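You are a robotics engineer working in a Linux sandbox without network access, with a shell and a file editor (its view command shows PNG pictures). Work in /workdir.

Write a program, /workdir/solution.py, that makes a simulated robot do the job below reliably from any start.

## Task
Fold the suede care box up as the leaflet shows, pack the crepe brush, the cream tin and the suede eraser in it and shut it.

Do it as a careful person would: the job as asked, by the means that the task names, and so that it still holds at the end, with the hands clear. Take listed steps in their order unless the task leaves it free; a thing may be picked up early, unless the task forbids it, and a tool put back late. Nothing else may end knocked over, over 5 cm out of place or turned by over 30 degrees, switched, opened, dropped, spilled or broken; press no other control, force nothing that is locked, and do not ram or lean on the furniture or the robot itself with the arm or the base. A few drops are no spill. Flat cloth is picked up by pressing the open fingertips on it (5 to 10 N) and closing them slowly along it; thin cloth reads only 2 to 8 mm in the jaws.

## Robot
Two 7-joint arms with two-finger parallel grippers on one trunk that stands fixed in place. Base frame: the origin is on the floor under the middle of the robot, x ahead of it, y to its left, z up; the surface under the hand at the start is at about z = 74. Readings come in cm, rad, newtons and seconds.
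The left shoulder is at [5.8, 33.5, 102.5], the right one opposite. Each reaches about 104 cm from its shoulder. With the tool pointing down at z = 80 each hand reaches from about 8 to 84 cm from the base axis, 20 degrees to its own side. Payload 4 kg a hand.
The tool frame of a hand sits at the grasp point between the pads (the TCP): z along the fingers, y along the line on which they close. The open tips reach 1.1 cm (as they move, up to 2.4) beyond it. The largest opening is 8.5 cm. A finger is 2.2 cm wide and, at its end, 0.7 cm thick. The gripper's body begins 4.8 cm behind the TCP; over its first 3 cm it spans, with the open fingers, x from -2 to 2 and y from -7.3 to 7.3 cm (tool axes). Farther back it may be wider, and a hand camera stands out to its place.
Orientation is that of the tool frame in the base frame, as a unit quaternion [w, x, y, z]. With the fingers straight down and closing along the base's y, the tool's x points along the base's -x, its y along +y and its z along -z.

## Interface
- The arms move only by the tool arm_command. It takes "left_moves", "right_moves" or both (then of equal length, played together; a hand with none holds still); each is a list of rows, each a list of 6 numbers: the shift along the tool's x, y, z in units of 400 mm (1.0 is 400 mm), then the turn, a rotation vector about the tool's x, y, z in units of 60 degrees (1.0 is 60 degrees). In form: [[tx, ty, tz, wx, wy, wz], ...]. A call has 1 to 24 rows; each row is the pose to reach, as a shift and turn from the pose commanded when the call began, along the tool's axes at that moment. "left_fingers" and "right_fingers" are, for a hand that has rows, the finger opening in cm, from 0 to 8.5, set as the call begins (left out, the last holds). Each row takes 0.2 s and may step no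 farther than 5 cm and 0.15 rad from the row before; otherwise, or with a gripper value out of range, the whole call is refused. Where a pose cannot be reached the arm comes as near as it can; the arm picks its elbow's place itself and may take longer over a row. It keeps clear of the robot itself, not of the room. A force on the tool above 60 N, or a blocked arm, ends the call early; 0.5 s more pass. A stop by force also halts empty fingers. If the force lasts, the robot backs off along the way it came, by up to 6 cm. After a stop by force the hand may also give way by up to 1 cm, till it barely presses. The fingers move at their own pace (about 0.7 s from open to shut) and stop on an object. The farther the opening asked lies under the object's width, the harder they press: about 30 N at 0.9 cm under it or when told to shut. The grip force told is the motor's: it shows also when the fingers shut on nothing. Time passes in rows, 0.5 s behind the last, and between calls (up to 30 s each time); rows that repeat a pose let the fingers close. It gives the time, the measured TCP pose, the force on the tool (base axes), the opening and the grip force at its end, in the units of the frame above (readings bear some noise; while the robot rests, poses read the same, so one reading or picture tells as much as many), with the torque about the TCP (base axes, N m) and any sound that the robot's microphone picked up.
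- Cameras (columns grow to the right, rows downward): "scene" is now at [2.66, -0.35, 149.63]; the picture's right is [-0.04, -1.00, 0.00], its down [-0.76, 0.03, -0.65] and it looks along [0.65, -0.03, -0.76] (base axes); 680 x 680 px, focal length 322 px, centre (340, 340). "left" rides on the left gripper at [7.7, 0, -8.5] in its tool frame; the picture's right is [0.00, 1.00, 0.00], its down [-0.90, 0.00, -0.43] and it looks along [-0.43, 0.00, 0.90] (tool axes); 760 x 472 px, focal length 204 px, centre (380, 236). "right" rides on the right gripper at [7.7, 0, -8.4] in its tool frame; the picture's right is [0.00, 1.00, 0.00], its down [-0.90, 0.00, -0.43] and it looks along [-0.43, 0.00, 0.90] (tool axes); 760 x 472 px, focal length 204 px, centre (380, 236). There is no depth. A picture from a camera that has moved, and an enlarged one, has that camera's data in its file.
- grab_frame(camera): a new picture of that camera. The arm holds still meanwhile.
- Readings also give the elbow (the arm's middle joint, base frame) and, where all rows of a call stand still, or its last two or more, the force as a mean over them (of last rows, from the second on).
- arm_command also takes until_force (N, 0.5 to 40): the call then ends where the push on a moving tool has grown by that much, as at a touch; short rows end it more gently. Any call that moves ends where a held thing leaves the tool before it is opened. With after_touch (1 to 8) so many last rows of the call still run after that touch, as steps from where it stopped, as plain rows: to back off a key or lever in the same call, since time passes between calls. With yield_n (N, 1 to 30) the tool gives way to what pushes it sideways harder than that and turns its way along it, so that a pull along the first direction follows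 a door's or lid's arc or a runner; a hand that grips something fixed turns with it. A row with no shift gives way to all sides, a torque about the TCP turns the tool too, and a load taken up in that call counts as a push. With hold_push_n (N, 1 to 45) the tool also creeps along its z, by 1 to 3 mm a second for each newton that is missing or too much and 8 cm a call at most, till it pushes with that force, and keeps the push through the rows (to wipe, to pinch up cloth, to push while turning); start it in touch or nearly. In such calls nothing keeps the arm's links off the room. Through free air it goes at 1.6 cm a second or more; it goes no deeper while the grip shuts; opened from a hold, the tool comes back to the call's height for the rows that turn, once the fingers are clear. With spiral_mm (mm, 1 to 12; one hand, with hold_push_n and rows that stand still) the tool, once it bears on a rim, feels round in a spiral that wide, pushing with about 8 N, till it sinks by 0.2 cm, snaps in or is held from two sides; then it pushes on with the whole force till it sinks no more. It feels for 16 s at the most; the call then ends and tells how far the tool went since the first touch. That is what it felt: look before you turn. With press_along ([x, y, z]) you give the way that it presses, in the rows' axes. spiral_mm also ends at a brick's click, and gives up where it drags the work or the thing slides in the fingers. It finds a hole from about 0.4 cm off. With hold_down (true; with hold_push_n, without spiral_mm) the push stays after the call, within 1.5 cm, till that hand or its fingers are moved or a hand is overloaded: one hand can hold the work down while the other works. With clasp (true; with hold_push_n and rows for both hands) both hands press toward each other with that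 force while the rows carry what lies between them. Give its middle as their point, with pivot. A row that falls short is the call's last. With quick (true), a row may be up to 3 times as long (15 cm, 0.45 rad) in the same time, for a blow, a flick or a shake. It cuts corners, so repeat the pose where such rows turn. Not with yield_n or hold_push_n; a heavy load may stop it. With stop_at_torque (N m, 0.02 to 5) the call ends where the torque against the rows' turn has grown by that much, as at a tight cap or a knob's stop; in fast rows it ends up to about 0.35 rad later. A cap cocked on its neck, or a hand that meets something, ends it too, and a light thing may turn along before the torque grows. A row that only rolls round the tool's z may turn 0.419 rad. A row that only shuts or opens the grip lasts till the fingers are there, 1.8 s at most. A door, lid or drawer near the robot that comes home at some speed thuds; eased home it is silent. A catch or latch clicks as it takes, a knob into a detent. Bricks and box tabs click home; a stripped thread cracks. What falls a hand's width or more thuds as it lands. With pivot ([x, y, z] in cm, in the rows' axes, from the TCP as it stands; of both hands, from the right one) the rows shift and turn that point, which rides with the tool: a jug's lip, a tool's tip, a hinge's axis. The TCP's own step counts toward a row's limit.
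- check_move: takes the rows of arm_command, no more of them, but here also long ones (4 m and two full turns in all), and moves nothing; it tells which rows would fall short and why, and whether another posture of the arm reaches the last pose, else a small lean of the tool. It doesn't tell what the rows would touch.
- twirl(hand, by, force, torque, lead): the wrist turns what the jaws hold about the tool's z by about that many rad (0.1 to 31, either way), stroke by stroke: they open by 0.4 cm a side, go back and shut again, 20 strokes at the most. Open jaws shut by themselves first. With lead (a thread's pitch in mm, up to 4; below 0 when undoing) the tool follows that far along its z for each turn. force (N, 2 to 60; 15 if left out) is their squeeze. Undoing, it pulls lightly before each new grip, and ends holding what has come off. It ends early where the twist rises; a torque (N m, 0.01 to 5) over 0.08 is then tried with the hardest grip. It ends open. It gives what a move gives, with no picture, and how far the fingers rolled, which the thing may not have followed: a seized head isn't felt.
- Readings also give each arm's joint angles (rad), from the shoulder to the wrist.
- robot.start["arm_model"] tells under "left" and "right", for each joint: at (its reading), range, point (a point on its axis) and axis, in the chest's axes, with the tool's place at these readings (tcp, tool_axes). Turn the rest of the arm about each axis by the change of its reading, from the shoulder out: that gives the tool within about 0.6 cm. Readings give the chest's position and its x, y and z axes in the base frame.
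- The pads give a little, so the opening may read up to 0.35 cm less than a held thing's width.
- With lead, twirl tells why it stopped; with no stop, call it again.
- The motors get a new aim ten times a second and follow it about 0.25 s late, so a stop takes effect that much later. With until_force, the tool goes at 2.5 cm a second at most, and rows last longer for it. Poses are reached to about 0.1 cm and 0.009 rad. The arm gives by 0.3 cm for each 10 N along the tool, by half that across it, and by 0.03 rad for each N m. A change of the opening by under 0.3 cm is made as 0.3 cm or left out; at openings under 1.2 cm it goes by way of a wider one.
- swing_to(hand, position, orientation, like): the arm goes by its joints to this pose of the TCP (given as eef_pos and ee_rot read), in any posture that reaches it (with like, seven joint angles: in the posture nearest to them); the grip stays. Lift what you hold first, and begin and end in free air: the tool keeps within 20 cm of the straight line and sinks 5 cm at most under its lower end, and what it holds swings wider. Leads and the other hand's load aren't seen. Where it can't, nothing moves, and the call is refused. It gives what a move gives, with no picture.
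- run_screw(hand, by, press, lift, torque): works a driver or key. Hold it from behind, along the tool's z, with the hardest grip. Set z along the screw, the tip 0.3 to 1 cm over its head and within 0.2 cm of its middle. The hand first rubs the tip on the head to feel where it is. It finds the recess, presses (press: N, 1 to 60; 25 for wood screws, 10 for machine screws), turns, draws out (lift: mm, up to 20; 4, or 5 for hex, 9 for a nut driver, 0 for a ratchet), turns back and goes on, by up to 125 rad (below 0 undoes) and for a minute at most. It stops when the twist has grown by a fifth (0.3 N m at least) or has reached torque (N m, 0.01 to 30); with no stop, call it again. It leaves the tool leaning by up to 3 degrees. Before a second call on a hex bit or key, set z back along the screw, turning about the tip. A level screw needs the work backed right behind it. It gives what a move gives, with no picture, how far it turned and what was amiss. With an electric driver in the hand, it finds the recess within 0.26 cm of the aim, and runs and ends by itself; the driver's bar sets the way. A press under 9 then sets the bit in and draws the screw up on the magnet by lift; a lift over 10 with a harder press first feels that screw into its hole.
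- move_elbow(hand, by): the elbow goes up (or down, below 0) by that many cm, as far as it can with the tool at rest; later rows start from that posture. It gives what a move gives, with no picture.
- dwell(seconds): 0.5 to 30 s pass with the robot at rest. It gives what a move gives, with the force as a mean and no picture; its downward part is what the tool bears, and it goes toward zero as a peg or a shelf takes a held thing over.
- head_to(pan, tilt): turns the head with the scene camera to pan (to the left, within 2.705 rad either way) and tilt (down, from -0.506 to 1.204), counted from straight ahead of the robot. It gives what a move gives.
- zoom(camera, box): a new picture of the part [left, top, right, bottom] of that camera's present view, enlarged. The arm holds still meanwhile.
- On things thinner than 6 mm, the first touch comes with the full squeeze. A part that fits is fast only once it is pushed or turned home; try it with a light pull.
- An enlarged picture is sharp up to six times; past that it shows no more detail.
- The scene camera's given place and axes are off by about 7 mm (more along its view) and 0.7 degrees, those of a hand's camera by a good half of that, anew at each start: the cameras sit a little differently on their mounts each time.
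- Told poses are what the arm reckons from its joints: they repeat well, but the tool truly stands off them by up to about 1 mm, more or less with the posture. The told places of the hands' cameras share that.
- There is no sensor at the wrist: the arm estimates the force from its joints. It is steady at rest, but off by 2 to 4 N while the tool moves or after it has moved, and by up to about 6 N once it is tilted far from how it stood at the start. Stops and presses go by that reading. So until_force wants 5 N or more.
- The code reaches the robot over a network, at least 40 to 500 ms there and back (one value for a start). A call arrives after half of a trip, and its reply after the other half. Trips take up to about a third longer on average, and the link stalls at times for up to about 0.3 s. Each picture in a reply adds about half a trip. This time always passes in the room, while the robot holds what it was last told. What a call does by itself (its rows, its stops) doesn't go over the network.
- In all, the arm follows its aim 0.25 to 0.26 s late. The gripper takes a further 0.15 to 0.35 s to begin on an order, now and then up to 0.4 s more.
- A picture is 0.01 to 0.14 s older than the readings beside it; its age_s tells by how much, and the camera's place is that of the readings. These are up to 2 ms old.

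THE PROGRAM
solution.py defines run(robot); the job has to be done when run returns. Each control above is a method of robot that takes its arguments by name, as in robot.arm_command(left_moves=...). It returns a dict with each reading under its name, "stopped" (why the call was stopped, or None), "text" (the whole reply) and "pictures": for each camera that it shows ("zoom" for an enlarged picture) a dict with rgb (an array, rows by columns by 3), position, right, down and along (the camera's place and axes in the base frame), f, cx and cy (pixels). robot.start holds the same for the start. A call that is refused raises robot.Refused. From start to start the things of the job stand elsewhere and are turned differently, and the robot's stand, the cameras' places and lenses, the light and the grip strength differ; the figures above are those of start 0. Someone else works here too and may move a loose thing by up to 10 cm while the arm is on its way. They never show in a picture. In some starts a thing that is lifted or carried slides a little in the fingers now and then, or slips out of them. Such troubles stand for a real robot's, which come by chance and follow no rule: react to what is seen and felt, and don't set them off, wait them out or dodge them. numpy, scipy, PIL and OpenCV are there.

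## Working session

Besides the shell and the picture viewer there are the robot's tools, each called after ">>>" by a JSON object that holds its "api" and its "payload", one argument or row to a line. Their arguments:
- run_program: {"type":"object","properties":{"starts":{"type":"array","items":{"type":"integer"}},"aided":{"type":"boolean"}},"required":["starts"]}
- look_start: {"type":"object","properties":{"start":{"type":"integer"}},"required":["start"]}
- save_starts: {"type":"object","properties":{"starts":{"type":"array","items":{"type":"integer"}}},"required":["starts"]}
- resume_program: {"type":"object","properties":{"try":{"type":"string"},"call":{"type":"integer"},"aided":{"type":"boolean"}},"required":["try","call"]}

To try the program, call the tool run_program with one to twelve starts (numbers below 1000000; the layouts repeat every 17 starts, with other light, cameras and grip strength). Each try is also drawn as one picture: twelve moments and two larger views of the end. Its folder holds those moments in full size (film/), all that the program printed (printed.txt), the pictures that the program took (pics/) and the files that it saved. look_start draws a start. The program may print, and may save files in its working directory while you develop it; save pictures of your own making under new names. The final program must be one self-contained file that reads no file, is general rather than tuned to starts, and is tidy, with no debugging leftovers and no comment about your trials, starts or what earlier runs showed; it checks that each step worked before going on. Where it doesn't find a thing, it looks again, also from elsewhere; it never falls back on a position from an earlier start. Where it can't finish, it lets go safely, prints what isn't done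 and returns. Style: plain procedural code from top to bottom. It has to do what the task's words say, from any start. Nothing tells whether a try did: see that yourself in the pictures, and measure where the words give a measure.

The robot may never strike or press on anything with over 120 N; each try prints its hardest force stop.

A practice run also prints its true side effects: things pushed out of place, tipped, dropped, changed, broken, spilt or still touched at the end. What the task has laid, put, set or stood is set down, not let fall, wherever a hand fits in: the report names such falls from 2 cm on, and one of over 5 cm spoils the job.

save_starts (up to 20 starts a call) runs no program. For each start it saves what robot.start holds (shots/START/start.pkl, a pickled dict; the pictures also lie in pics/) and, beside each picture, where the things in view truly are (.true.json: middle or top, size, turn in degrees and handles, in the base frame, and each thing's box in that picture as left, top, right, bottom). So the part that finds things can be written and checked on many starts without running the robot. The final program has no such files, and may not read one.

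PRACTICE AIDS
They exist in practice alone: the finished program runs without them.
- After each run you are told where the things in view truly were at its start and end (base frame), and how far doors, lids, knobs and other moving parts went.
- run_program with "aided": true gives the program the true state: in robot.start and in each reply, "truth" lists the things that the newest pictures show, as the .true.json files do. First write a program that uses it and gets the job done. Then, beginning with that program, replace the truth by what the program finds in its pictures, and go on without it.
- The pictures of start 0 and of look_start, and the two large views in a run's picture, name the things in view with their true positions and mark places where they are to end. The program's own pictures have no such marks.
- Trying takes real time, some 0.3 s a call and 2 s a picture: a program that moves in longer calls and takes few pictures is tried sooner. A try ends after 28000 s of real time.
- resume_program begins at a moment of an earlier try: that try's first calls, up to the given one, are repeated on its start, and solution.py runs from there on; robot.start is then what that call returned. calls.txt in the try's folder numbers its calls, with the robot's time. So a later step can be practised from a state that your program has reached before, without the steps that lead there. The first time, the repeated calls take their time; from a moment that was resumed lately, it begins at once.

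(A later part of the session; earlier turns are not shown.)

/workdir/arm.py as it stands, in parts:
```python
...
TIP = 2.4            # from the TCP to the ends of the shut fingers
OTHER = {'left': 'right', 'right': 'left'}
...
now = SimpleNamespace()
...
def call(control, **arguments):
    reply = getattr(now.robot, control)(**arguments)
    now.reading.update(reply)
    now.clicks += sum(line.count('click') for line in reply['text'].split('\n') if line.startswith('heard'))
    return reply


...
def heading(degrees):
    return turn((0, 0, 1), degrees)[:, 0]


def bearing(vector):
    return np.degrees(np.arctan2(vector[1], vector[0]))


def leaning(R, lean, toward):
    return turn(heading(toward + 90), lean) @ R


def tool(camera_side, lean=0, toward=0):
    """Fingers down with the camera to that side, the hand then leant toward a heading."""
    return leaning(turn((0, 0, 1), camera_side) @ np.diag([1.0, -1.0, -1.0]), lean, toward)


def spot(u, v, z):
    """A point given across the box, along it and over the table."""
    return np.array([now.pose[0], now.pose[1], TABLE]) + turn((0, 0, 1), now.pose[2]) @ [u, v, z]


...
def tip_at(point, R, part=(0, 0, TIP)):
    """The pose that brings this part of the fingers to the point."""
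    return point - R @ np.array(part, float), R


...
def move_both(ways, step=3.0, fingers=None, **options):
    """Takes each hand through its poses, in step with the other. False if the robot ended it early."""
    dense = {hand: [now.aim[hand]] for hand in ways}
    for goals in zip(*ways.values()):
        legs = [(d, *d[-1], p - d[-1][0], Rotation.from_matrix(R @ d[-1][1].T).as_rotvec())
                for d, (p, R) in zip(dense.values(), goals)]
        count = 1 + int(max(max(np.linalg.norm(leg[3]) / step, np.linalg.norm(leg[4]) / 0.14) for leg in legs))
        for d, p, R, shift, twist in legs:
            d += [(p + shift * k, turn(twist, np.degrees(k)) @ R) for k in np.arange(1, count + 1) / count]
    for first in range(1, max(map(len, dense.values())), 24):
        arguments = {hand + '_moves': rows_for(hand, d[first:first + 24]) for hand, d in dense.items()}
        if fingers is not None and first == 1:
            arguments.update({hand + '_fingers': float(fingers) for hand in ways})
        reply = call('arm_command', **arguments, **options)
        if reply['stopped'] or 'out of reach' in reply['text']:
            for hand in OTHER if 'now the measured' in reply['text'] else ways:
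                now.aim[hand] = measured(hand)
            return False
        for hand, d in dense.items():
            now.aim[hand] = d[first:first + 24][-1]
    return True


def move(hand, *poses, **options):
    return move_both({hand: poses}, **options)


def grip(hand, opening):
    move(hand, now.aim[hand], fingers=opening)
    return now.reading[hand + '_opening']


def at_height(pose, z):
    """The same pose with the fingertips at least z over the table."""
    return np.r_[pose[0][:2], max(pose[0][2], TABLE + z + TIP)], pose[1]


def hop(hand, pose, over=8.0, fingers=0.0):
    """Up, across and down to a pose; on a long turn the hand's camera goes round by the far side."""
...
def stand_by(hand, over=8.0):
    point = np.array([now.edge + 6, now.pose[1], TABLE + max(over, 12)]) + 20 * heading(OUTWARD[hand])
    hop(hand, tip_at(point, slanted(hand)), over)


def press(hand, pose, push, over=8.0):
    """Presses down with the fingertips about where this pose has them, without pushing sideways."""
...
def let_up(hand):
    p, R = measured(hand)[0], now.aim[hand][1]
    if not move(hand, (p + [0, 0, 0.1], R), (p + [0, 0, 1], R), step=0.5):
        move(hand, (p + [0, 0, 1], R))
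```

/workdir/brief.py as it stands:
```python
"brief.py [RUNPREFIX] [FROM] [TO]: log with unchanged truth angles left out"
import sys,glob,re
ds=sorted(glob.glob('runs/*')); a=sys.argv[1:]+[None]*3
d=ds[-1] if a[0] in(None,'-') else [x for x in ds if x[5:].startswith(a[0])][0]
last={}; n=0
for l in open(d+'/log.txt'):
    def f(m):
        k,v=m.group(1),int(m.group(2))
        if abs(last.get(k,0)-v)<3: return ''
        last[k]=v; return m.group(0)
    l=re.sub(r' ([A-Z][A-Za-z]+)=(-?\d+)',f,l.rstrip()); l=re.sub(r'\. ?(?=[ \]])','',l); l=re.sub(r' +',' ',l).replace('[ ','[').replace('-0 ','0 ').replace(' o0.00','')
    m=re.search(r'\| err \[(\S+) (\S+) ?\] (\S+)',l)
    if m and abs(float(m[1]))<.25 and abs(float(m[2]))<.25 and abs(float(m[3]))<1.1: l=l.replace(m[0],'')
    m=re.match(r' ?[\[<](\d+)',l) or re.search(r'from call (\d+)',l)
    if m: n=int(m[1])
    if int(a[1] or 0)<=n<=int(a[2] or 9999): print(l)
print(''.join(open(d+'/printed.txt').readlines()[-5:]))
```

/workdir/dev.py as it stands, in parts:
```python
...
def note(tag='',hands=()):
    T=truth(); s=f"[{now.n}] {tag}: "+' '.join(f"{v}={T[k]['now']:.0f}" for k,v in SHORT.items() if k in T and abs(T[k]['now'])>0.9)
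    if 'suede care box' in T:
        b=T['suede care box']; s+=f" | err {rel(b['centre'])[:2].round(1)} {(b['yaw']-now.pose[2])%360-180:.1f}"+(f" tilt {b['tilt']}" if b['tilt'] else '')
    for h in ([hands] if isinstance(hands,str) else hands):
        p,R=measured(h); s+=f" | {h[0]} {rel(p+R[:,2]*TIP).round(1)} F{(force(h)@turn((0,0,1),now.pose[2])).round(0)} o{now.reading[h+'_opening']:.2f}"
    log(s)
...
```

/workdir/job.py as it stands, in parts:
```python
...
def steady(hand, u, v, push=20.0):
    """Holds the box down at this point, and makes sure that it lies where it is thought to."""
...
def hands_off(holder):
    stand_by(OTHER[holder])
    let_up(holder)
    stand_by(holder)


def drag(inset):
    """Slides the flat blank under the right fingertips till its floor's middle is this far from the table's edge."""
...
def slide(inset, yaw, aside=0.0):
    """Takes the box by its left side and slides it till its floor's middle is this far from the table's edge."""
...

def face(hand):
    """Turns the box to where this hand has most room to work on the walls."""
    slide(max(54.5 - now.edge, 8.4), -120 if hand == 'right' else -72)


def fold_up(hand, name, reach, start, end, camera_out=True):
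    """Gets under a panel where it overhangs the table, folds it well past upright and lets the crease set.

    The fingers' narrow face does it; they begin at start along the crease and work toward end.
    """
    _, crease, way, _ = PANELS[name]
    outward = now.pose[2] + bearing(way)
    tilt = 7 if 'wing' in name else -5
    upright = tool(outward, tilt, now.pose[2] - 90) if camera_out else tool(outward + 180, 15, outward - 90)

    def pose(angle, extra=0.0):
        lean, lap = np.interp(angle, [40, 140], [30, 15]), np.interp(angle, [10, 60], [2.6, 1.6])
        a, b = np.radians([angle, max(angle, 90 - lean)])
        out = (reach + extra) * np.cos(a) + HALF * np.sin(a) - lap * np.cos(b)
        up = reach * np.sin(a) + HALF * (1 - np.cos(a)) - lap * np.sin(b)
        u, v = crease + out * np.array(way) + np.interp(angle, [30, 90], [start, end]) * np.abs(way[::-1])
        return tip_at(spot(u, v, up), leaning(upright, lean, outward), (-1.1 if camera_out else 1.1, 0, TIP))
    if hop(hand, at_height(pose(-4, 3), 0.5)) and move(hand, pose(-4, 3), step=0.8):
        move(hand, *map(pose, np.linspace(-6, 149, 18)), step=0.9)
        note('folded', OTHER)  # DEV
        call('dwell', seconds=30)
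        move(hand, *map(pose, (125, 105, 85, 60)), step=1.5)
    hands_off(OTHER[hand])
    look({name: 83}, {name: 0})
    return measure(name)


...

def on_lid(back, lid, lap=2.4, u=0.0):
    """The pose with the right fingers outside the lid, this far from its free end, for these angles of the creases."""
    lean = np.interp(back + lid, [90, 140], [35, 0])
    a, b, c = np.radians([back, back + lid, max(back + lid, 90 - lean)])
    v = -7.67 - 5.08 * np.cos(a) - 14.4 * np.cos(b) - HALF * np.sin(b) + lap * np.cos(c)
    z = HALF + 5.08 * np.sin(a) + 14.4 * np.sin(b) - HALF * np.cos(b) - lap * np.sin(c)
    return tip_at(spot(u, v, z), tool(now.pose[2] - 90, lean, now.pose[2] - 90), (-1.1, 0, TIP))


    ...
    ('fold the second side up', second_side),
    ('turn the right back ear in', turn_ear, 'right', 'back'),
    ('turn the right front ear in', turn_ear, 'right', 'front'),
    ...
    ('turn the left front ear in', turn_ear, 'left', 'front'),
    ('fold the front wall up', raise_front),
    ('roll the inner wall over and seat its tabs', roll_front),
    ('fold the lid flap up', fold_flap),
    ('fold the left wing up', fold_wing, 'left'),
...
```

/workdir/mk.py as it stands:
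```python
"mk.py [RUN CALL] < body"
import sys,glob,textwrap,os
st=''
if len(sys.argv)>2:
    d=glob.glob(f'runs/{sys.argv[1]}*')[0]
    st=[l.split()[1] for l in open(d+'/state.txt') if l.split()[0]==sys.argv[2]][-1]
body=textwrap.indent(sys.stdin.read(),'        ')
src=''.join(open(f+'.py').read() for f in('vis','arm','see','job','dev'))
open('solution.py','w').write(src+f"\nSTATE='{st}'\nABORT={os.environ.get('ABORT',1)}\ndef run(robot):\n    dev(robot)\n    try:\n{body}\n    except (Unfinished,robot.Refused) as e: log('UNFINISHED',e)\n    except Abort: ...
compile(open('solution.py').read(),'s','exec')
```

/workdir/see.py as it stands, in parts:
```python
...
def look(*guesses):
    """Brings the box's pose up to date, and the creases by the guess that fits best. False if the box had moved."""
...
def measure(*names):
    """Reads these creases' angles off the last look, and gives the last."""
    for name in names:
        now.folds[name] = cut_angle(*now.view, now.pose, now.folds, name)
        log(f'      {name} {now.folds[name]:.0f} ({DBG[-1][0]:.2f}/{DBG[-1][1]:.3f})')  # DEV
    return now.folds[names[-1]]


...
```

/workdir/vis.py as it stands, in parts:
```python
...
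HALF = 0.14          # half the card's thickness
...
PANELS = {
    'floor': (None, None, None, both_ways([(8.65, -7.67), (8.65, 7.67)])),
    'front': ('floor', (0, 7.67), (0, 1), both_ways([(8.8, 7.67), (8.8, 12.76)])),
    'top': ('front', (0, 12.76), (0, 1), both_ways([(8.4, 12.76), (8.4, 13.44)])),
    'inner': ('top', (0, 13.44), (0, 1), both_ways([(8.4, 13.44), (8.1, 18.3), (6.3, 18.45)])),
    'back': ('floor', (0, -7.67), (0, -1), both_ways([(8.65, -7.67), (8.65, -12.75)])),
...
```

```bash
cd /workdir && python3 brief.py
```

```text
## 7 fold the front wall up (from call 142)
[153] look 1.00 d[-0.1 -0.2 0.1] : SL=83 SR=75 FEL=86 FER=86 BEL=85 
[158] look 0.98 d[0 0 0] : BER=87 
[161] preload:  | l [-3.1 19.6 -1.8] F[2 13 2] | r [-2.1 -2.1 0.8] F[-2 -1 24]
[162] 30: FW=7 WT=27 IW=16 | err [0.1 -0.3] -0.1 | l [-3.2 17.6 3.1] F[0 7 3] | r [-2.1 -2.2 0.8] F[-2 -2 24]
[163] 100: FEL=92 FER=94 FW=91 WT=19 IW=8 | err [0.1 -0.3] -0.1 | l [-3.1 7.1 8.3] F[0 2 1] | r [-2.1 -2.2 0.8] F[-2 -2 24]
[170] look 1.00 d[0.2 -0.3 -0.1] front=50 top=17: FEL=86 FER=87 FW=52 WT=11 IW=3 
## 8 roll the inner wall over and seat its tabs (from call 170)
[182] look 0.91 d[0.2 -0.4 0] : 
[188] look 0.95 d[0.1 -0.2 0] : 
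[193] roll: SR=83 FEL=112 FER=111 FW=92 WT=63 IW=17  | r [0.6 6 4.9] F[1 -2 12] o4.73
[194] roll: SL=92 SR=92 FEL=108 FER=102 WT=80 IW=26  | r [0.6 5.5 3.5] F[3 -9 16] o5.04
[195] roll: FEL=90 FER=90 FW=89 WT=93 IW=55  | r [0.6 5.7 1.2] F[0 -2 4] o4.73
 <198> stopped in row 3 (right hand): the held thing left the tool; the commanded pose is now the measured one
[199] pinched: SL=88 SR=88 WT=75 IW=96 | err [-0.4 0.3] -0.1 | r [0.5 7.3 1] F[0 -1 -0] o1.63
[205] seat: FW=52 WT=55 IW=66 | err [-0.4 0.7] -0.1 | r [0.3 6.9 5.5] F[1 -3 20]
[210] seat: WT=52 IW=70 | err [-0.4 0.7] -0.1 | r [0.4 6.9 5.4] F[0 -2 28]
[215] look 1.00 d[0.9 -0.1 0.6] front=50 top=69 inner=90 ls=83 rs=89 lfe=92 rfe=90: SL=83 SR=84 FER=87 IW=48 
## 8 roll the inner wall over and seat its tabs (from call 215) RETRY
[225] look 0.86 d[-0.2 -0.2 -0.3] : 
[231] look 0.93 d[-0.1 -0.3 -0.6] : FEL=86 | err [-0.4 -0.1] -0.1
[236] roll: SL=87 SR=87 FEL=112 FER=110 FW=72 WT=66 IW=44 | err [-0.4 -0.1] -0.1 | r [0.5 6.2 4.7] F[1 1 6] o4.97
[237] roll: SL=92 SR=92 FW=77 WT=58 IW=56 | err [-0.4 -0.1] -0.1 | r [0.4 6 4.2] F[3 -3 24] o5.04
[238] roll: FEL=106 FER=94 FW=70 WT=64 IW=53 | err [-0.4 -0.1] -0.1 | r [0.4 6 2.2] F[2 -1 17] o8.64
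[242] pinched: FEL=89 FER=88 IW=56 | err [-0.5 0.1] 0.9 | r [0.3 6.6 1.9] F[4 -17 19] o8.69
 <244> stopped in row 3 (right hand): the held thing left the tool; the commanded pose is now the measured one
[249] seat: SL=84 SR=85 FEL=98 FER=98 FW=19 WT=86 IW=74 | err [-0.6 -0] 0.9 | r [0.5 8.1 2.6] F[-2 -1 2] o2.52
[258] seat: SL=81 SR=82 FEL=86 FER=87 WT=68 IW=66 | err [-0.5 0] 0.9 | r [0.7 6.6 0.8] F[-1 -2 2]
[263] look 1.00 d[0.3 0.3 1.2] front=46 top=64 inner=90 ls=82 rs=82 lfe=95 rfe=90: IW=48 
## 8 roll the inner wall over and seat its tabs (from call 263) RETRY RETRY
[268] look 0.99 d[0.1 -0.1 0.1] : FW=35 WT=53 
[273] roll: SL=87 SR=88 FEL=101 FER=100 FW=39 WT=68 IW=56  | r [0.5 6.4 5] F[0 7 10] o4.73
[274] roll: FEL=130 FER=129 FW=52 IW=53  | r [0.5 6 3.2] F[1 3 6] o4.85
[275] roll: FEL=124 FER=123  | r [0.4 5.9 1.5] F[1 3 5] o5.52
[279] pinched: FEL=98 FER=96 FW=37 IW=57  | r [0.5 7.4 1.3] F[0 0 4] o5.40
[288] seat: SL=83 SR=84 FEL=94 FW=14 WT=85 IW=85  | r [0.4 6.6 1.2] F[-1 -3 2]
[295] seat: SL=80 SR=81 FEL=86 FER=87 WT=65 IW=64  | r [0.3 6.8 0.8] F[1 -1 2]
[300] look 0.99 d[0.1 0 -0.1] front=41 top=12 inner=12 ls=81 rs=82: IW=48 
GAVE UP
```

```bash
cd /workdir && cp job.py old/job_v2.py && python3 - <<'E'
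s=open('job.py').read()
a=s.index("def fold_up"); b=s.index("def on_lid")
s=s[:a]+'''def lift_panel(hand, name, reach, along, most, wait):
    """Gets under a panel where it overhangs the table, folds it up and lets the crease set.

    The fingers' narrow face does it, working from the first place along the crease to the second.
    """
    _, crease, way, _ = PANELS[name]
    outward = now.pose[2] + bearing(way)
    if heading(outward)[0] < -0.75:
        upright, part = tool(outward + 180, 15, outward - 90), (1.1, 0, TIP)
    else:
        upright, part = tool(outward, -5 if 'side' in name else 7, 180), (-1.1, 0, TIP)

    def pose(angle, extra=0.0):
        lean, lap = np.interp(angle, [40, 140], [30, 15]), np.interp(angle, [10, 60], [2.6, 1.6])
        a, b = np.radians([angle, max(angle, 90 - lean)])
        out = (reach + extra) * np.cos(a) + HALF * np.sin(a) - lap * np.cos(b)
        up = reach * np.sin(a) + HALF * (1 - np.cos(a)) - lap * np.sin(b)
        u, v = crease + out * np.array(way) + np.interp(angle, [30, 90], along) * np.abs(way[::-1])
        return tip_at(spot(u, v, up), leaning(upright, lean, outward), part)
    if hop(hand, at_height(pose(-4, 3), 0.5)) and move(hand, pose(-4, 3), step=0.8):
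        move(hand, *map(pose, np.linspace(-5, most, 18)), step=0.9)
        note('folded', OTHER)  # DEV
        call('dwell', seconds=wait)
        move(hand, *map(pose, np.linspace(most, 0.4 * most, 6)), step=1.5)
    hands_off(OTHER[hand])


def fold_up(hand, name, reach, along, most=149):
    lift_panel(hand, name, reach, along, most, 30)
    look({name: 85}, {name: 0})
    return measure(name)


def first_side():
    look()
    drag(13.77 * np.cos(np.radians(now.pose[2])) + 2 * np.sin(np.radians(now.pose[2])) - 3.8)
    steady('right', 1, -2)
    return fold_up('left', 'left side', 5.12, (2, 4), 153) > 76


def second_side():
    slide(np.interp(now.edge, [38, 48], [10.2, 8.2]), -120)
    steady('left', -1, -3)
    return fold_up('right', 'right side', 5.12, (-7, -4), 153) > 76


def turn_ear(hand, which, most, wait, least):
    """Pushes the front or the back ear on this hand's side in past square. True if it then rests beyond least.

    The push begins low down, so that the ear bends and its side does not lean over with it.
    """
    name, s, end = f'{hand} {which} ear', 1 if hand == 'right' else -1, 1 if which == 'front' else -1
    slide(max(54.5 - now.edge, 8.4), -120 if hand == 'right' else -72)
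    steady(OTHER[hand], -2.5 * s, 0, 15)
    outward = now.pose[2] + 90 - 90 * s
    R = tool(outward, 25, outward)
    finger = np.array([(x, y * w, z) for x in (-1.1, 1.1) for y in (-1, 1) for w, z in ((0.5, 0), (1.4, -1.8))]) @ R.T

    def pose(angle):
        sin, cos = np.sin(np.radians(angle)), np.cos(np.radians(angle))
        reach, height = np.interp(angle, [35, 95], [4.9, 4.3]), np.interp(angle, [35, 95], [1.2, 3.4])
        point = spot(s * (9.0 - reach * sin), end * (7.32 + reach * cos), height)
        normal = spot(s * cos, end * sin, 0) - spot(0, 0, 0)
        return tip_at(point + normal * (HALF - (finger @ normal).min()), R)
    if hop(hand, pose(-20)):
        move(hand, *map(pose, np.linspace(-10, most, 15)), step=1.5)
        note('ear', OTHER)  # DEV
        call('dwell', seconds=wait)
        move(hand, *map(pose, np.linspace(most, 60, 5)), step=1.5)
    hands_off(OTHER[hand])
    sides = {side: now.folds[side] for side in ('left side', 'right side')}
    look({**sides, name: least + 10}, {**sides, name: 0})
    return measure(name) > least


SPRUNG = [{'front': 45, 'top': 10, 'inner': 0}, {'front': 45, 'top': 50, 'inner': 45}, {'front': 0, 'top': 0, 'inner': 0}]
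ROLLED = {'front': 90, 'top': 82, 'inner': 98, 'left side': 89, 'right side': 89,
          'left front ear': 90, 'right front ear': 90}


def raise_front():
    slide(9, 30)
    steady('right', 3, -3.5, 24)
    lift_panel('left', 'front', 10.6, (-4.5, -2), 90, 5)
    look(*SPRUNG)
    return now.folds['front'] > 28


def roll_front():
    """One finger rolls the inner wall over and down while the other stands the front wall up; then they pinch it."""
    def pose(v, z, lean, opening):
        pad_tip = 0, opening / 2, TIP - 1.3 * (opening / 8.5) ** 2.5
        return tip_at(spot(-1, v, z), tool(now.pose[2], lean, now.pose[2] + 90), pad_tip)
    slide(9, 30)
    steady('right', 3, -3.5, 24)
    holding = now.aim['right']
    if not hop('left', pose(18, 6.8, 45, 8.5), 12, fingers=8.5):
        return False
    for v, z, lean, opening in (
            (13, 7.4, 45, 8.5), (8.0, 8.5, 45, 8.5), (6.6, 8.4, 45, 7.4), (5.5, 8.0, 45, 6.2), (4.4, 7.2, 45, 5.0),
            (3.9, 6.0, 30, 4.4), (3.6, 4.8, 18, 4.4), (3.5, 3.5, 12, 4.4), (3.4, 1.4, 0, 4.4),
            (4.5, 1.2, 0, 3.4), (5.5, 1.2, 0, 2.4), (6.4, 1.2, 0, 1.5)):
        if not move('left', pose(v, z, lean, opening), fingers=opening, step=0.5):
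            move_both({'left': [pose(v, z, lean, opening)], 'right': [holding]}, step=0.3)
        note('roll', 'left')  # DEV
    move('left', pose(6.8, 1.2, 0, 1.1))
    grip('left', 0.4)
    note('pinched', OTHER)  # DEV
    grip('left', 2.5)
    note('open', OTHER)  # DEV
    for push in (20, 28):
        if now.clicks < 2:
            press('left', tip_at(spot(0, 7.0, 5.4), tool(now.pose[2])), push)
            note('seat', 'left')  # DEV
            let_up('left')
    hands_off('right')
    look(ROLLED, *SPRUNG)
    return now.clicks >= 2


def fold_flap():
    slide(27.5, -90)
    steady('right', 3.5, -18)
    return fold_up('left', 'flap', 4.26, (-3, -3)) > 75


def fold_wing(hand):
    slide(20.5, -90)
    steady(OTHER[hand], 2 if hand == 'left' else -2, -18.6)
    return fold_up(hand, hand + ' wing', 4.35, (-23.2, -21)) > 80


'''+s[b:]
a=s.index("def face("); b=s.index("def lift_panel")
s=s[:a]+s[b:]
a=s.index("    ('turn the right back ear in'"); b=s.index("    ('fold the front wall up'")
s=s[:a]+'''    *[(f'turn the {hand} {which} ear in', turn_ear, hand, which, 136, 6, 62)
      for hand in ('right', 'left') for which in ('back', 'front')],
'''+s[b:]
s=s.replace("""    ('fold the lid flap up'""","""    *[(f'set the {hand} back ear square', turn_ear, hand, 'back', 154, 30, 83) for hand in ('left', 'right')],
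    ('fold the lid flap up'""")
s=s.replace("    stand_by(OTHER[holder])\n","    stand_by(OTHER[holder], 12)\n")
open('job.py','w').write(s)
E
echo 'steps(0,9)' | python3 mk.py
```

```text
(no output)
```

>>> {"api": "run_program", "payload": {
  "starts": [3],
  "aided": true
}}

```text
start 3: the program ran to its end; ended at 620 s after 276 calls; force stops 0; side effects: none; picture: runs/043_start3/film.png
truly, at the start (base frame, cm): suede care box middle [63.2, -21.4, 74.1], turned 168.0 degrees; crepe brush middle [49.4, 13.2, 75.3], turned -159.0 degrees; suede care box inside top [63.2, -21.5, 74.3], turned 168.0 degrees; cream tin middle [62.3, 4.0, 75.1], turned 90.0 degrees; suede eraser middle [51.6, 1.5, 74.9], turned -59.0 degrees; suede care box lid middle [59.1, -40.8, 74.1], turned to 0.0 degrees (shut 90.0, open 0.0); suede care box right lid wing middle [49.1, -39.0, 74.1], turned to 0.0 degrees (shut 90.0, open 0.0); suede care box back wall middle [61.1, -31.4, 74.1], turned to -0.0 degrees (shut 90.0, open 0.0); suede care box right back ear middle [50.2, -29.0, 74.1], turned to 0.0 degrees (shut 90.0, open 0.0); suede care box lid flap middle [57.1, -49.9, 74.1], turned to 0.0 degrees (shut 90.0, open 0.0); suede care box left lid wing middle [68.9, -43.3, 74.1], turned to 0.0 degrees (shut 90.0, open 0.0); suede care box left back ear middle [72.1, -33.7, 74.1], turned to 0.0 degrees (shut 90.0, open 0.0); suede care box right side middle [52.3, -19.0, 74.1], turned to -0.0 degrees (shut 90.0, open 0.0); suede care box left side middle [74.2, -23.7, 74.1], turned to -0.0 degrees (shut 90.0, open 0.0); suede care box front wall middle [65.4, -11.4, 74.1], turned to -0.0 degrees (shut 90.0, open 0.0); suede care box right front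 ear middle [54.4, -9.0, 74.1], turned to -0.0 degrees (shut 90.0, open 0.0)
truly, at the end (base frame, cm): suede care box middle [47.7, -24.0, 74.2], turned -152.0 degrees; crepe brush middle [49.4, 13.2, 75.3], turned -159.0 degrees; suede care box inside top [47.8, -24.2, 74.3], turned -152.0 degrees; cream tin middle [62.3, 4.0, 75.1], turned 90.0 degrees; suede eraser middle [51.6, 1.5, 74.9], turned -59.0 degrees; suede care box right lid wing middle [48.4, -46.7, 74.2], turned to 0.2 degrees (shut 90.0, open 0.0); suede care box right back ear middle [46.3, -33.9, 76.8], turned to 75.5 degrees (shut 90.0, open 0.0); suede care box wall top middle [44.3, -17.5, 79.3], turned to 83.1 degrees (shut 90.0, open 0.0); suede care box left front ear middle [49.4, -14.8, 76.8], turned to 89.6 degrees (shut 90.0, open 0.0); suede care box front wall middle [44.1, -17.3, 76.7], turned to 89.5 degrees (shut 90.0, open 0.0); suede care box inner wall middle [44.5, -17.9, 76.8], turned to 96.0 degrees (shut 90.0, open 0.0); suede care box lid middle [57.2, -41.6, 74.2], turned to -0.0 degrees (shut 90.0, open 0.0); suede care box back wall middle [52.6, -33.0, 74.2], turned to 0.0 degrees (shut 90.0, open 0.0); suede care box right side middle [40.1, -28.1, 76.7], turned to 88.9 degrees (shut 90.0, open 0.0); suede care box right front ear middle [39.2, -20.3, 76.8], turned to 89.6 degrees (shut 90.0, open 0.0); suede care box lid flap middle [61.5, -49.7, 74.1], turned to 0.0 degrees (shut 90.0, open 0.0)
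truly, parts that move: suede care box lid turns from 90 (shut) to 0 (open) degrees: 0 at the start, -0.7 to 0 on the way, -0 at the end; suede care box right lid wing turns from 90 (shut) to 0 (open) degrees: 0 at the start, 0 to 0.2 on the way, 0.2 at the end; suede care box back wall turns from 90 (shut) to 0 (open) degrees: -0 at the start, -0 to 0.2 on the way, 0 at the end; suede care box right back ear turns from 90 (shut) to 0 (open) degrees: 0 at the start, -14.7 to 130 on the way, 75.5 at the end; suede care box lid flap turns from 90 (shut) to 0 (open) degrees: 0 at the start, 0 to 0 on the way, 0 at the end; suede care box left lid wing turns from 90 (shut) to 0 (open) degrees: 0 at the start, 0 to 0.2 on the way, 0.2 at the end; suede care box left back ear turns from 90 (shut) to 0 (open) degrees: 0 at the start, -22 to 133.8 on the way, 73.2 at the end; suede care box right side turns from 90 (shut) to 0 (open) degrees: -0 at the start, -0 to 141.6 on the way, 88.9 at the end
```

```bash
cd /workdir && python3 brief.py
```

```text
## 0 find the box (from call 0)
[13] survey 1.76 0.98 1.00 E38.1 [63.2 -21.45 -12.04]: 
[16] crepe brush 1.81 [49.3 13 21] rel[-20.8 30.8] err [-0.1 -0.2] 0 z75.3 tilt0
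[16] cream tin 1.94 [62.2 3.9 123] rel[-6.3 24.6] err [-0.1 -0.1] 33 z75.1 tilt0
[16] suede eraser 1.70 [51.5 1.3 120] rel[-16.2 19.8] err [-0.1 -0.2] -1 z74.9 tilt0
lane -23.80000000000014
## 1 fold the first side up (from call 16)
[17] look 1.00 d[0 0 -0] : 
[25] look 1.00 d[1.8 0.6 2.4] : 
[31] look 1.00 d[-0.5 -0.2 0.6] : 
[35] look 1.00 d[0 0 0.1] : 
[42] folded: SL=139 FEL=-7 BEL=-7 | err [0.1 0.2] -1.1 | l [-7.1 3.8 2.1] F[-6 1 10] | r [1.1 -1.1 0.8] F[2 2 19]
[48] look 1.00 d[0.1 0 -0.9] ls=85: 
 left side 84 (0.33/0.014)
## 2 fold the second side up (from call 48)
[59] look 1.00 d[0 -0.1 -1] : SL=85 
[64] look 0.98 d[0 -0.1 0] : 
[68] folded: SR=141 FER=-10 BER=-10  | l [-0.3 -2.6 0.8] F[0 3 17] | r [6.9 -3.9 2.2] F[9 -3 14]
[74] look 1.00 d[0 0.1 -0.3] rs=87: SR=86 
 right side 87 (0.38/0.013)
## 3 turn the right back ear in (from call 74)
[84] look 0.91 d[-0.3 -0.2 -1] : 
[88] look 0.88 d[0.1 -0.1 0.1] : 
[90] ear: BER=134  | l [-1.6 0.4 0.8] F[-3 1 12] | r [4.3 -5.7 3.5] F[0 -1 0]
[96] look 0.96 d[0 0 -0] ls=85 rs=80 rbe=72: SR=79 BER=78 
 right back ear 76 (0.32/0.018)
## 4 turn the right front ear in (from call 96)
[102] look 0.96 d[0 0 -0] : 
[104] ear: SR=84 FER=132  | l [-1.6 0.4 0.8] F[-2 3 12] | r [4.3 6 3.5] F[-1 0 2]
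[110] look 1.00 d[-0.1 0 0.1] ls=85 rs=81 rfe=73: SR=80 FER=76 
 right front ear 78 (0.28/0.018)
## 5 turn the left back ear in (from call 110)
[120] look 1.00 d[-0.1 -0.4 -1.3] : 
[124] look 1.00 d[0 0 -0.2] : 
[126] ear: SL=82 BEL=130  | l [-4.3 -6 3.1] F[-1 0 -0] | r [1.7 0.4 0.8] F[-2 -2 13]
[132] look 1.00 d[0 0 0.2] ls=78 rs=82 lbe=72: SL=79 BEL=76 
 left back ear 74 (0.33/0.015)
## 6 turn the left front ear in (from call 132)
[136] look 1.00 d[0 0 -0.1] : 
[138] ear: FEL=132  | l [-4.3 5.7 3.1] F[-1 3 -1] | r [1.8 0.4 0.8] F[-1 -1 15]
[144] look 1.00 d[0 0 -0] ls=78 rs=81 lfe=72: FEL=77 
 left front ear 81 (0.30/0.015)
## 7 fold the front wall up (from call 144)
[155] look 1.00 d[0.5 -0.4 -1.7] : SL=82 
[159] look 1.00 d[0 0 0.1] : BER=74 
[163] folded: SL=79 FEL=88 FER=88 FW=85 WT=6 IW=5  | l [-2 8.9 8.4] F[1 2 0] | r [3.5 -2.9 0.8] F[-2 2 24]
[169] look 1.00 d[0.1 0 -0.2] front=44 top=8 inner=-2: FEL=77 FER=76 FW=47 WT=1 IW=1 
## 8 roll the inner wall over and seat its tabs (from call 169)
[173] look 1.00 d[0 0 0.1] : 
[177] roll: SR=77 WT=13 IW=13  | l [-1.1 15.1 4] F[2 7 11] o8.57
[178] roll: FEL=88 FER=88 FW=85 WT=10 IW=6  | l [-1.1 10.1 4.4] F[3 0 -3] o8.52
[179] roll: FEL=93 FER=93 FW=91 WT=14  | l [-1.1 8.7 4.9] F[-1 0 -1] o7.44
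[180] roll: FEL=107 FER=107 FW=94 WT=20 IW=12  | l [-1 7.4 5.2] F[1 2 1] o6.36
[181] roll: SL=76 FEL=116 FER=115 WT=36 IW=15  | l [-1 6 5.2] F[1 3 3] o5.23
[182] roll: WT=50  | l [-1.1 5.5 5.1] F[0 1 5] o4.73
[183] roll: WT=53  | l [-1.1 5.4 4.7] F[1 3 13] o4.85
[184] roll: FEL=113  | l [-1.1 5.6 3] F[1 4 5] o5.28
[185] roll: SL=80 SR=80 WT=49 IW=31  | l [-1.1 5.7 1.9] F[1 12 12] o5.52
 <186> stopped in row 2 (left hand): the held thing left the tool; the commanded pose is now the measured one
[187] roll:  | l [-1 6 1.5] F[-1 2 7] o6.29
[188] roll: FEL=109 FER=109 FW=90 WT=54  | l [-1.1 6.6 1.3] F[0 -2 5] o6.84
[189] roll: FEL=104 FER=104 FW=87  | l [-1.1 6.9 1.3] F[-1 -1 3] o6.91
[191] pinched: FEL=100 FER=100 FW=84 WT=59  | l [-1.1 7.1 1.4] F[0 -1 4] o6.77 | r [3.5 -2.9 0.8] F[-2 0 25]
[192] open: FEL=94 FER=94  | l [-1.1 6.9 1.9] F[1 0 4] o5.81 | r [3.5 -2.9 0.8] F[-2 0 25]
[197] seat: SL=90 SR=90 FEL=89 FER=89 FW=72 WT=81  | l [0.1 6.6 5.2] F[-1 2 20]
[202] seat: FW=66  | l [0 6.7 5.3] F[1 1 29]
[207] look 0.99 d[-0.3 -0.2 1] front=53 top=27 inner=29: SL=85 FEL=84 FER=85 FW=53 WT=47 IW=16 | err [0.5 0] -1.3
## 8 roll the inner wall over and seat its tabs (from call 207) RETRY
[211] look 0.98 d[0 0 0] : SR=86 | err [0.4 0] -1.3
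[215] roll: | err [0.4 0] -1.3 | l [-1 15.2 3.2] F[1 0 -2] o8.52
[216] roll: FW=62 | err [0.4 0] -1.3 | l [-1 10.2 4.2] F[1 -1 -2] o8.52
[217] roll: FW=68 WT=53 | err [0.4 0] -1.3 | l [-1 8.7 4.8] F[1 1 -2] o7.39
[218] roll: FW=72 WT=58 | err [0.4 0] -1.3 | l [-1 7.4 5.1] F[0 1 -1] o6.19
[219] roll: FEL=88 FER=89 FW=83 IW=19 | err [0.4 0] -1.3 | l [-1.1 6.1 4.8] F[1 2 0] o5.09
[220] roll: FEL=93 FER=93 FW=90 WT=66 | err [0.4 0] -1.3 | l [-1.1 5.8 4.5] F[2 0 0] o4.37
[221] roll: SL=88 WT=78 IW=26 | err [0.4 0] -1.3 | l [-1 5.7 3.7] F[1 0 1] o4.39
[222] roll: SR=89 WT=91 IW=30 | err [0.4 0] -1.3 | l [-1 5.7 2.6] F[0 1 4] o4.39
[223] roll: WT=98 IW=37 | err [0.4 0] -1.3 | l [-1 5.7 0.9] F[0 -3 1] o4.39
[224] roll: FEL=90 FER=90 IW=52 | err [0.4 0] -1.3 | l [-1 6.2 0.5] F[1 -7 -4] o3.55
[225] roll: IW=63 | err [0.4 0] -1.3 | l [-1 6.6 0.6] F[0 -5 -3] o2.69
[226] roll: WT=78 IW=91 | err [0.4 0.2] -1.3 | l [-1 7.1 0.8] F[3 -5 -3] o1.87
[228] pinched: WT=70 IW=108 | err [0.4 0.2] -1.3 | l [-1 7.5 0.9] F[2 -2 -1] o1.13 | r [3.5 -2.6 0.8] F[-1 3 24]
[229] open: | err [0.4 0.2] -1.3 | l [-1 7.5 0.9] F[1 -1 -1] o2.52 | r [3.5 -2.6 0.8] F[-1 3 24]
[235] seat: | err [0.4 0.2] -1.3 | l [-0.1 7.1 5.5] F[0 4 20]
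[239] seat: | err [0.4 0.2] -1.3 | l [0 7.1 5.5] F[1 1 24]
[244] look 1.00 d[0.3 0.3 -1.3] front=92 top=82 inner=98 ls=89 rs=91 lfe=90 rfe=90: 
## 8 roll the inner wall over and seat its tabs (from call 244) RETRY RETRY
[248] look 1.00 d[0 0 0.1] : 
[252] roll:  | l [-1 15.3 3.2] F[1 -2 -0] o8.52
[253] roll:  | l [-1 10.2 4.3] F[1 0 -2] o8.52
[254] roll:  | l [-1.1 8.7 4.8] F[2 0 -0] o7.44
[255] roll:  | l [-1 7.4 5] F[2 0 -1] o6.24
[256] roll:  | l [-1 6 4.8] F[1 0 -2] o5.04
[257] roll:  | l [-1 5.8 4.4] F[1 0 -2] o4.44
[258] roll:  | l [-1 5.8 3.5] F[0 1 -1] o4.44
[259] roll:  | l [-1 5.8 2.3] F[0 1 -0] o4.44
[260] roll:  | l [-1 5.7 0.8] F[1 1 -1] o4.44
[261] roll:  | l [-1.1 6.3 0.7] F[2 0 -0] o3.43
[262] roll:  | l [-1.1 6.9 0.8] F[0 0 -1] o2.45
[263] roll:  | l [-1 7.3 0.8] F[-1 1 -2] o1.51
[265] pinched:  | l [-1 7.4 0.9] F[-1 -2 -0] o0.91 | r [3.6 -2.7 0.8] F[0 2 24]
[266] open: WT=74 IW=105  | l [-1 7.5 0.8] F[-1 0 -1] o2.57 | r [3.6 -2.7 0.8] F[0 2 24]
 <270> heard: click, click
[271] seat: WT=83 IW=96  | l [0 7 5.4] F[2 2 19]
[276] look 1.00 d[0 0 -0.1] front=91 top=82 inner=98 ls=90 rs=91 lfe=90 rfe=90: 
ALL DONE
```

```bash
cd /workdir && grep -hE "pinched|open:|seat:|heard" runs/043*/log.txt runs/041*/log.txt | cut -c1-175 | tail -13; for r in 029 030 031 032 033; do grep -hE -B2 -A1 "heard" runs/$r*/log.txt | cut -c1-190; done
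```

```text
[197] seat: SL=90 SR=90 FEL=89 FER=89 BEL=76 BER=73 FW=72 WT=81 IW=32 | err [-0.  -0.1] -0.3 | l [0.1 6.6 5.2] F[-1.  2. 20.] o0.00
[202] seat: SL=90 SR=90 FEL=89 FER=89 BEL=76 BER=73 FW=66 WT=83 IW=30 | err [0. 0.] -0.3 | l [-0.   6.7  5.3] F[ 1.  1. 29.] o0.00
[228] pinched: SL=90 SR=90 FEL=90 FER=90 BEL=76 BER=73 FW=90 WT=70 IW=108 | err [0.4 0.2] -1.3 | l [-1.   7.5  0.9] F[ 2. -2. -1.] o1.13 | r [ 3.5 -2.6  0.8] F[-1.  3. 24.] o0
[229] open: SL=90 SR=90 FEL=90 FER=90 BEL=76 BER=73 FW=90 WT=70 IW=109 | err [0.4 0.2] -1.3 | l [-1.   7.5  0.9] F[ 1. -1. -1.] o2.52 | r [ 3.5 -2.6  0.8] F[-1.  3. 24.] o0.00
[235] seat: SL=88 SR=89 FEL=90 FER=90 BEL=76 BER=73 FW=90 WT=70 IW=109 | err [0.4 0.2] -1.3 | l [-0.1  7.1  5.5] F[-0.  4. 20.] o0.00
[239] seat: SL=88 SR=89 FEL=90 FER=90 BEL=76 BER=73 FW=90 WT=70 IW=108 | err [0.4 0.2] -1.3 | l [-0.   7.1  5.5] F[ 1.  1. 24.] o0.00
[265] pinched: SL=88 SR=89 FEL=90 FER=90 BEL=76 BER=73 FW=90 WT=71 IW=109 | err [-0.   0.1] -0.2 | l [-1.   7.4  0.9] F[-1. -2. -0.] o0.91 | r [ 3.6 -2.7  0.8] F[-0.  2. 24.] 
[266] open: SL=88 SR=89 FEL=90 FER=90 BEL=76 BER=73 FW=90 WT=74 IW=105 | err [-0.   0.1] -0.2 | l [-1.   7.5  0.8] F[-1.  0. -1.] o2.57 | r [ 3.6 -2.7  0.8] F[-0.  2. 24.] o0.
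   <270> heard: click, click
[271] seat: SL=89 SR=89 FEL=91 FER=91 BEL=76 BER=73 FW=90 WT=83 IW=96 | err [-0.   0.1] -0.2 | l [0.  7.  5.4] F[ 2.  2. 19.] o0.00
[201] pinched: SL=88 SR=88 FEL=90 FER=90 BEL=85 BER=87 FW=90 WT=70 IW=108 | err [-0.2  0.2] 0.5 | r [0.6 7.4 1.1] F[ 1. -0. -1.] o1.13
   <206> heard: click, click
[207] seat: SL=89 SR=89 FEL=90 FER=90 BEL=85 BER=87 FW=90 WT=82 IW=98 | err [-0.1  0.1] 0.5 | r [0.5 7.1 5.4] F[ 3. -3. 20.] o0.00
[122] z5.1: SL=88 SR=88 FEL=90 FER=90 BEL=67 BER=79 FW=90 WT=75 IW=104 | err [0.1 0.2] -0.0 | r [-0.   6.9  5.5] F[4. 1. 7.] o0.00
[123] z4.8: SL=89 SR=89 FEL=90 FER=90 BEL=67 BER=79 FW=90 WT=78 IW=100 | err [0.1 0.2] -0.0 | r [-0.   7.   5.4] F[ 5. -0. 10.] o0.00
   <124> heard: click, click
[124] z4.5: SL=89 SR=89 FEL=90 FER=90 BEL=67 BER=79 FW=90 WT=81 IW=98 | err [0.1 0.2] -0.0 | r [-0.   7.   5.4] F[ 5. -2. 16.] o0.00
```

```bash
cd /workdir && python3 - <<'E'
s=open('job.py').read()
a=s.index("def roll_front"); b=s.index("def fold_flap")
s=s[:a]+'''def square_sides():
    """Pushes both sides upright, which lowers their ears so that the inner wall can pass over them."""
    R = tool(now.pose[2], 25, now.pose[2] + 90)
    for s in (1, -1):
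        clear, pushed = (tip_at(spot(s * u, 3.5, 3.6), R, (-1.1 * s, 0, TIP)) for u in (11.6, 8.35))
        if hop('left', clear, 11):
            move('left', *[pushed] * 8, clear, step=0.6)
    note('squared')  # DEV


def roll_front():
    """One finger rolls the inner wall over and down while the other stands the front wall up.

    A pinch then brings the tabs over their slots, and a press on the wall's top clicks them home.
    """
    def pose(v, z, lean, opening):
        pad_tip = 0, opening / 2, TIP - 1.3 * (opening / 8.5) ** 2.5
        return tip_at(spot(-1, v, z), tool(now.pose[2], lean, now.pose[2] + 90), pad_tip)
    slide(9, 30)
    steady('right', 3, -3.5, 24)
    holding = now.aim['right']
    square_sides()
    if not hop('left', pose(20, 3.5, 30, 4.4), 12, fingers=4.4):
        return False
    for v, z, lean, opening in (
            (14, 6, 40, 4.4), (11.5, 7.8, 45, 6.5), (8, 8.5, 45, 8.5), (6.6, 8.4, 45, 7.4), (5.5, 8, 45, 6.2),
            (4.4, 7.2, 45, 5), (3.9, 6, 30, 4.4), (3.6, 4.8, 18, 4.4), (3.5, 3.5, 12, 4.4), (3.4, 1.4, 0, 4.4),
            (4.5, 1.2, 0, 3.4), (5.5, 1.2, 0, 2.4), (6.4, 1.1, 0, 1.5)):
        if not move('left', pose(v, z, lean, opening), fingers=opening, step=0.5):
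            move_both({'left': [pose(v, z, lean, opening)], 'right': [holding]}, step=0.3)
        note('roll', 'left')  # DEV
    move('left', pose(7, 1, 0, 1))
    for _ in range(2):
        thickness = grip('left', 0)
        note('pinched', 'left')  # DEV
        grip('left', thickness + 1.5)
    note('open')  # DEV
    for push in (20, 28):
        if thickness < 2 and not now.clicks:
            press('left', tip_at(spot(0, 6.9, 5.4), tool(now.pose[2])), push)
            note('seat', 'left')  # DEV
            let_up('left')
    hands_off('right')
    look(ROLLED, *SPRUNG)
    return now.clicks and now.folds['front'] > 80


'''+s[b:]
open('job.py','w').write(s)
E
echo 'steps(8,9)' | python3 mk.py 043 169
```

```text
(no output)
```

>>> {"api": "resume_program", "payload": {
  "try": "043_start3",
  "call": 169,
  "aided": true
}}

```text
start 3: the program ran to its end; ended at 496 s after 28 calls; force stops 0; side effects: care box is still touched; care box inner is still touched; picture: runs/044_start3/film.png
truly, at the start (base frame, cm): suede care box middle [63.2, -21.4, 74.1], turned 168.0 degrees; crepe brush middle [49.4, 13.2, 75.3], turned -159.0 degrees; suede care box inside top [63.2, -21.5, 74.3], turned 168.0 degrees; cream tin middle [62.3, 4.0, 75.1], turned 90.0 degrees; suede eraser middle [51.6, 1.5, 74.9], turned -59.0 degrees; suede care box lid middle [59.1, -40.8, 74.1], turned to 0.0 degrees (shut 90.0, open 0.0); suede care box right lid wing middle [49.1, -39.0, 74.1], turned to 0.0 degrees (shut 90.0, open 0.0); suede care box back wall middle [61.1, -31.4, 74.1], turned to -0.0 degrees (shut 90.0, open 0.0); suede care box right back ear middle [50.2, -29.0, 74.1], turned to 0.0 degrees (shut 90.0, open 0.0); suede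 care box lid flap middle [57.1, -49.9, 74.1], turned to 0.0 degrees (shut 90.0, open 0.0); suede care box left lid wing middle [68.9, -43.3, 74.1], turned to 0.0 degrees (shut 90.0, open 0.0); suede care box left back ear middle [72.1, -33.7, 74.1], turned to 0.0 degrees (shut 90.0, open 0.0); suede care box right side middle [52.3, -19.0, 74.1], turned to -0.0 degrees (shut 90.0, open 0.0); suede care box left side middle [74.2, -23.7, 74.1], turned to -0.0 degrees (shut 90.0, open 0.0); suede care box front wall middle [65.4, -11.4, 74.1], turned to -0.0 degrees (shut 90.0, open 0.0); suede care box right front ear middle [54.4, -9.0, 74.1], turned to -0.0 degrees (shut 90.0, open 0.0)
truly, at the end (base frame, cm): suede care box middle [47.8, -24.2, 74.1], turned -151.0 degrees; crepe brush middle [49.4, 13.2, 75.3], turned -159.0 degrees; suede care box inside top [47.9, -24.3, 74.3], turned -151.0 degrees; cream tin middle [62.3, 4.0, 75.1], turned 90.0 degrees; suede eraser middle [51.6, 1.5, 74.9], turned -59.0 degrees; suede care box front wall middle [43.9, -17.0, 76.7], turned to 80.1 degrees (shut 90.0, open 0.0); suede care box wall top middle [43.8, -16.9, 79.4], turned to 63.7 degrees (shut 90.0, open 0.0); suede care box inner wall middle [45.2, -19.4, 79.8], turned to 32.0 degrees (shut 90.0, open 0.0); suede care box right front ear middle [39.0, -20.5, 77.0], turned to 88.0 degrees (shut 90.0, open 0.0); suede care box left back ear middle [57.1, -28.3, 77.0], turned to 73.6 degrees (shut 90.0, open 0.0); suede care box left front ear middle [49.5, -14.8, 77.0], turned to 88.0 degrees (shut 90.0, open 0.0); suede care box left side middle [55.6, -19.9, 76.7], turned to 83.7 degrees (shut 90.0, open 0.0); suede care box back wall middle [52.7, -33.1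, 74.1], turned to 0.0 degrees (shut 90.0, open 0.0); suede care box right back ear middle [46.2, -34.2, 77.0], turned to 75.5 degrees (shut 90.0, open 0.0); suede care box right side middle [40.0, -28.4, 76.7], turned to 83.7 degrees (shut 90.0, open 0.0); suede care box lid middle [57.3, -41.7, 74.1], turned to -0.0 degrees (shut 90.0, open 0.0)
truly, parts that move: suede care box lid turns from 90 (shut) to 0 (open) degrees: 0 at the start, -0.7 to 0 on the way, -0 at the end; suede care box right lid wing turns from 90 (shut) to 0 (open) degrees: 0 at the start, 0 to 0.2 on the way, 0.2 at the end; suede care box back wall turns from 90 (shut) to 0 (open) degrees: -0 at the start, -0 to 0.2 on the way, 0 at the end; suede care box right back ear turns from 90 (shut) to 0 (open) degrees: 0 at the start, -14.7 to 130 on the way, 75.5 at the end; suede care box lid flap turns from 90 (shut) to 0 (open) degrees: 0 at the start, 0 to 0 on the way, 0 at the end; suede care box left lid wing turns from 90 (shut) to 0 (open) degrees: 0 at the start, 0 to 0.2 on the way, 0.2 at the end; suede care box left back ear turns from 90 (shut) to 0 (open) degrees: 0 at the start, -22 to 133.8 on the way, 73.6 at the end; suede care box right side turns from 90 (shut) to 0 (open) degrees: -0 at the start, -0 to 141.6 on the way, 83.7 at the end
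```

```bash
cd /workdir && python3 brief.py
```

```text
## 8 roll the inner wall over and seat its tabs (from call 169)
[173] look 1.00 d[0 0 0.1] : SL=79 SR=78 FEL=77 FER=76 BEL=76 BER=74 FW=47 
[177] squared: SL=85 SR=86 FEL=82 FER=83 
[181] roll: FW=50  | l [-1.1 15.6 4.1] F[1 -1 -2] o4.44
[182] roll: SL=82 FEL=85 FER=86 FW=68  | l [-1.1 13.4 4.8] F[1 1 -0] o6.55
[183] roll: FEL=89 FER=89 FW=88 WT=4 IW=3  | l [-1.1 10.2 4.3] F[1 1 -1] o8.52
[184] roll: FW=91 WT=8 IW=6  | l [-1 8.7 4.9] F[2 3 -1] o7.56
[185] roll: SR=83 FEL=94 FER=95 WT=13 IW=10  | l [-1.1 7.3 5.5] F[2 3 1] o6.53
[186] roll: FEL=97 FER=100 WT=24  | l [-1.1 5.8 5.5] F[2 2 6] o5.59
[187] roll: FEL=101 FER=104 WT=40  | l [-1.1 5.8 4.8] F[1 6 4] o4.85
[188] roll: FER=107 WT=44  | l [-1.1 5.7 4.2] F[0 7 7] o4.92
[189] roll: WT=56  | l [-1.1 5.6 3.3] F[0 6 9] o5.23
[190] roll: WT=52 IW=32  | l [-1.1 5.7 1.5] F[1 8 7] o5.76
 <191> stopped in row 2 (left hand): the held thing left the tool; the commanded pose is now the measured one
[192] roll: FER=100 WT=55  | l [-1.1 6.1 1.2] F[1 0 4] o6.67
[193] roll: FEL=96 FER=94 FW=87 WT=58  | l [-1.1 6.6 1.2] F[2 0 5] o6.89
[194] roll: FEL=90 FER=89 FW=82 WT=62  | l [-1.1 7 1.1] F[0 -1 4] o7.01
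[196] pinched:  | l [-1.1 7.4 1] F[0 -1 4] o7.20
UNFINISHED 8.7 is not a number from 0 to 8.5
```

```bash
cd /workdir && python3 - <<'E'
s=open('job.py').read()
a=s.index("def square_sides"); b=s.index("def roll_front")
s=s[:a]+s[b:]
s=s.replace("    square_sides()\n","")
s=s.replace("def lift_panel(hand, name, reach, along, most, wait):","def lift_panel(hand, name, reach, along, most, beyond=()):")
s=s.replace("""    if hop(hand, at_height(pose(-4, 3), 0.5)) and move(hand, pose(-4, 3), step=0.8):
        move(hand, *map(pose, np.linspace(-5, most, 18)), step=0.9)
        note('folded', OTHER)  # DEV
        call('dwell', seconds=wait)
        move(hand, *map(pose, np.linspace(most, 0.4 * most, 6)), step=1.5)
""","""    arc = [*map(pose, np.linspace(-5, most, 18)), *beyond]
    if hop(hand, at_height(pose(-4, 3), 0.5)) and move(hand, pose(-4, 3), step=0.8) and move(hand, *arc, step=0.9):
        note('folded', OTHER)  # DEV
        call('dwell', seconds=30)
        move(hand, *arc[:6:-1], step=1.5)
""")
s=s.replace("lift_panel(hand, name, reach, along, most, 30)","lift_panel(hand, name, reach, along, 150)")
s=s.replace("def fold_up(hand, name, reach, along, most=149):","def fold_up(hand, name, reach, along):")
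s=s.replace(", 153) > 76",") > 74")
s=s.replace("""def raise_front():
    slide(9, 30)
    steady('right', 3, -3.5, 24)
    lift_panel('left', 'front', 10.6, (-4.5, -2), 90, 5)
    look(*SPRUNG)
    return now.folds['front'] > 28
""","""def raise_front():
    \"\"\"Folds the front wall up and its inner wall flat over the ears, which also sets the sides upright.\"\"\"
    slide(9, 30)
    steady('right', 3, -3.5, 24)
    R = tool(now.pose[2] + 90, 20, now.pose[2] + 90)
    lift_panel('left', 'front', 10.6, (-4.5, -2), 90, [
        tip_at(spot(-2, v, z), R, (-1.1, 0, TIP)) for v, z in ((5.6, 8.8), (4.2, 7.5), (3.6, 6), (3.6, 5))])
    look(*SPRUNG)
    return now.folds['front'] > 28
""")
s=s.replace("SPRUNG = [{'front': 45, 'top': 10, 'inner': 0}, {'front': 45, 'top': 50, 'inner': 45}, {'front': 0, 'top': 0, 'inner': 0}]","SPRUNG = [dict(zip(('front', 'top', 'inner'), angles)) for angles in ((53, 45, 20), (45, 50, 50), (45, 5, 0), (0, 0, 0))]")
s=s.replace("grip('left', thickness + 1.5)","grip('left', thickness + 1.5)")
open('job.py','w').write(s)
s=open('arm.py').read()
s=s.replace("float(fingers) for hand in ways","float(min(fingers, 8.5)) for hand in ways")
open('arm.py','w').write(s)
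E
echo 'steps(7)' | python3 mk.py 043 144
```

```text
(no output)
```

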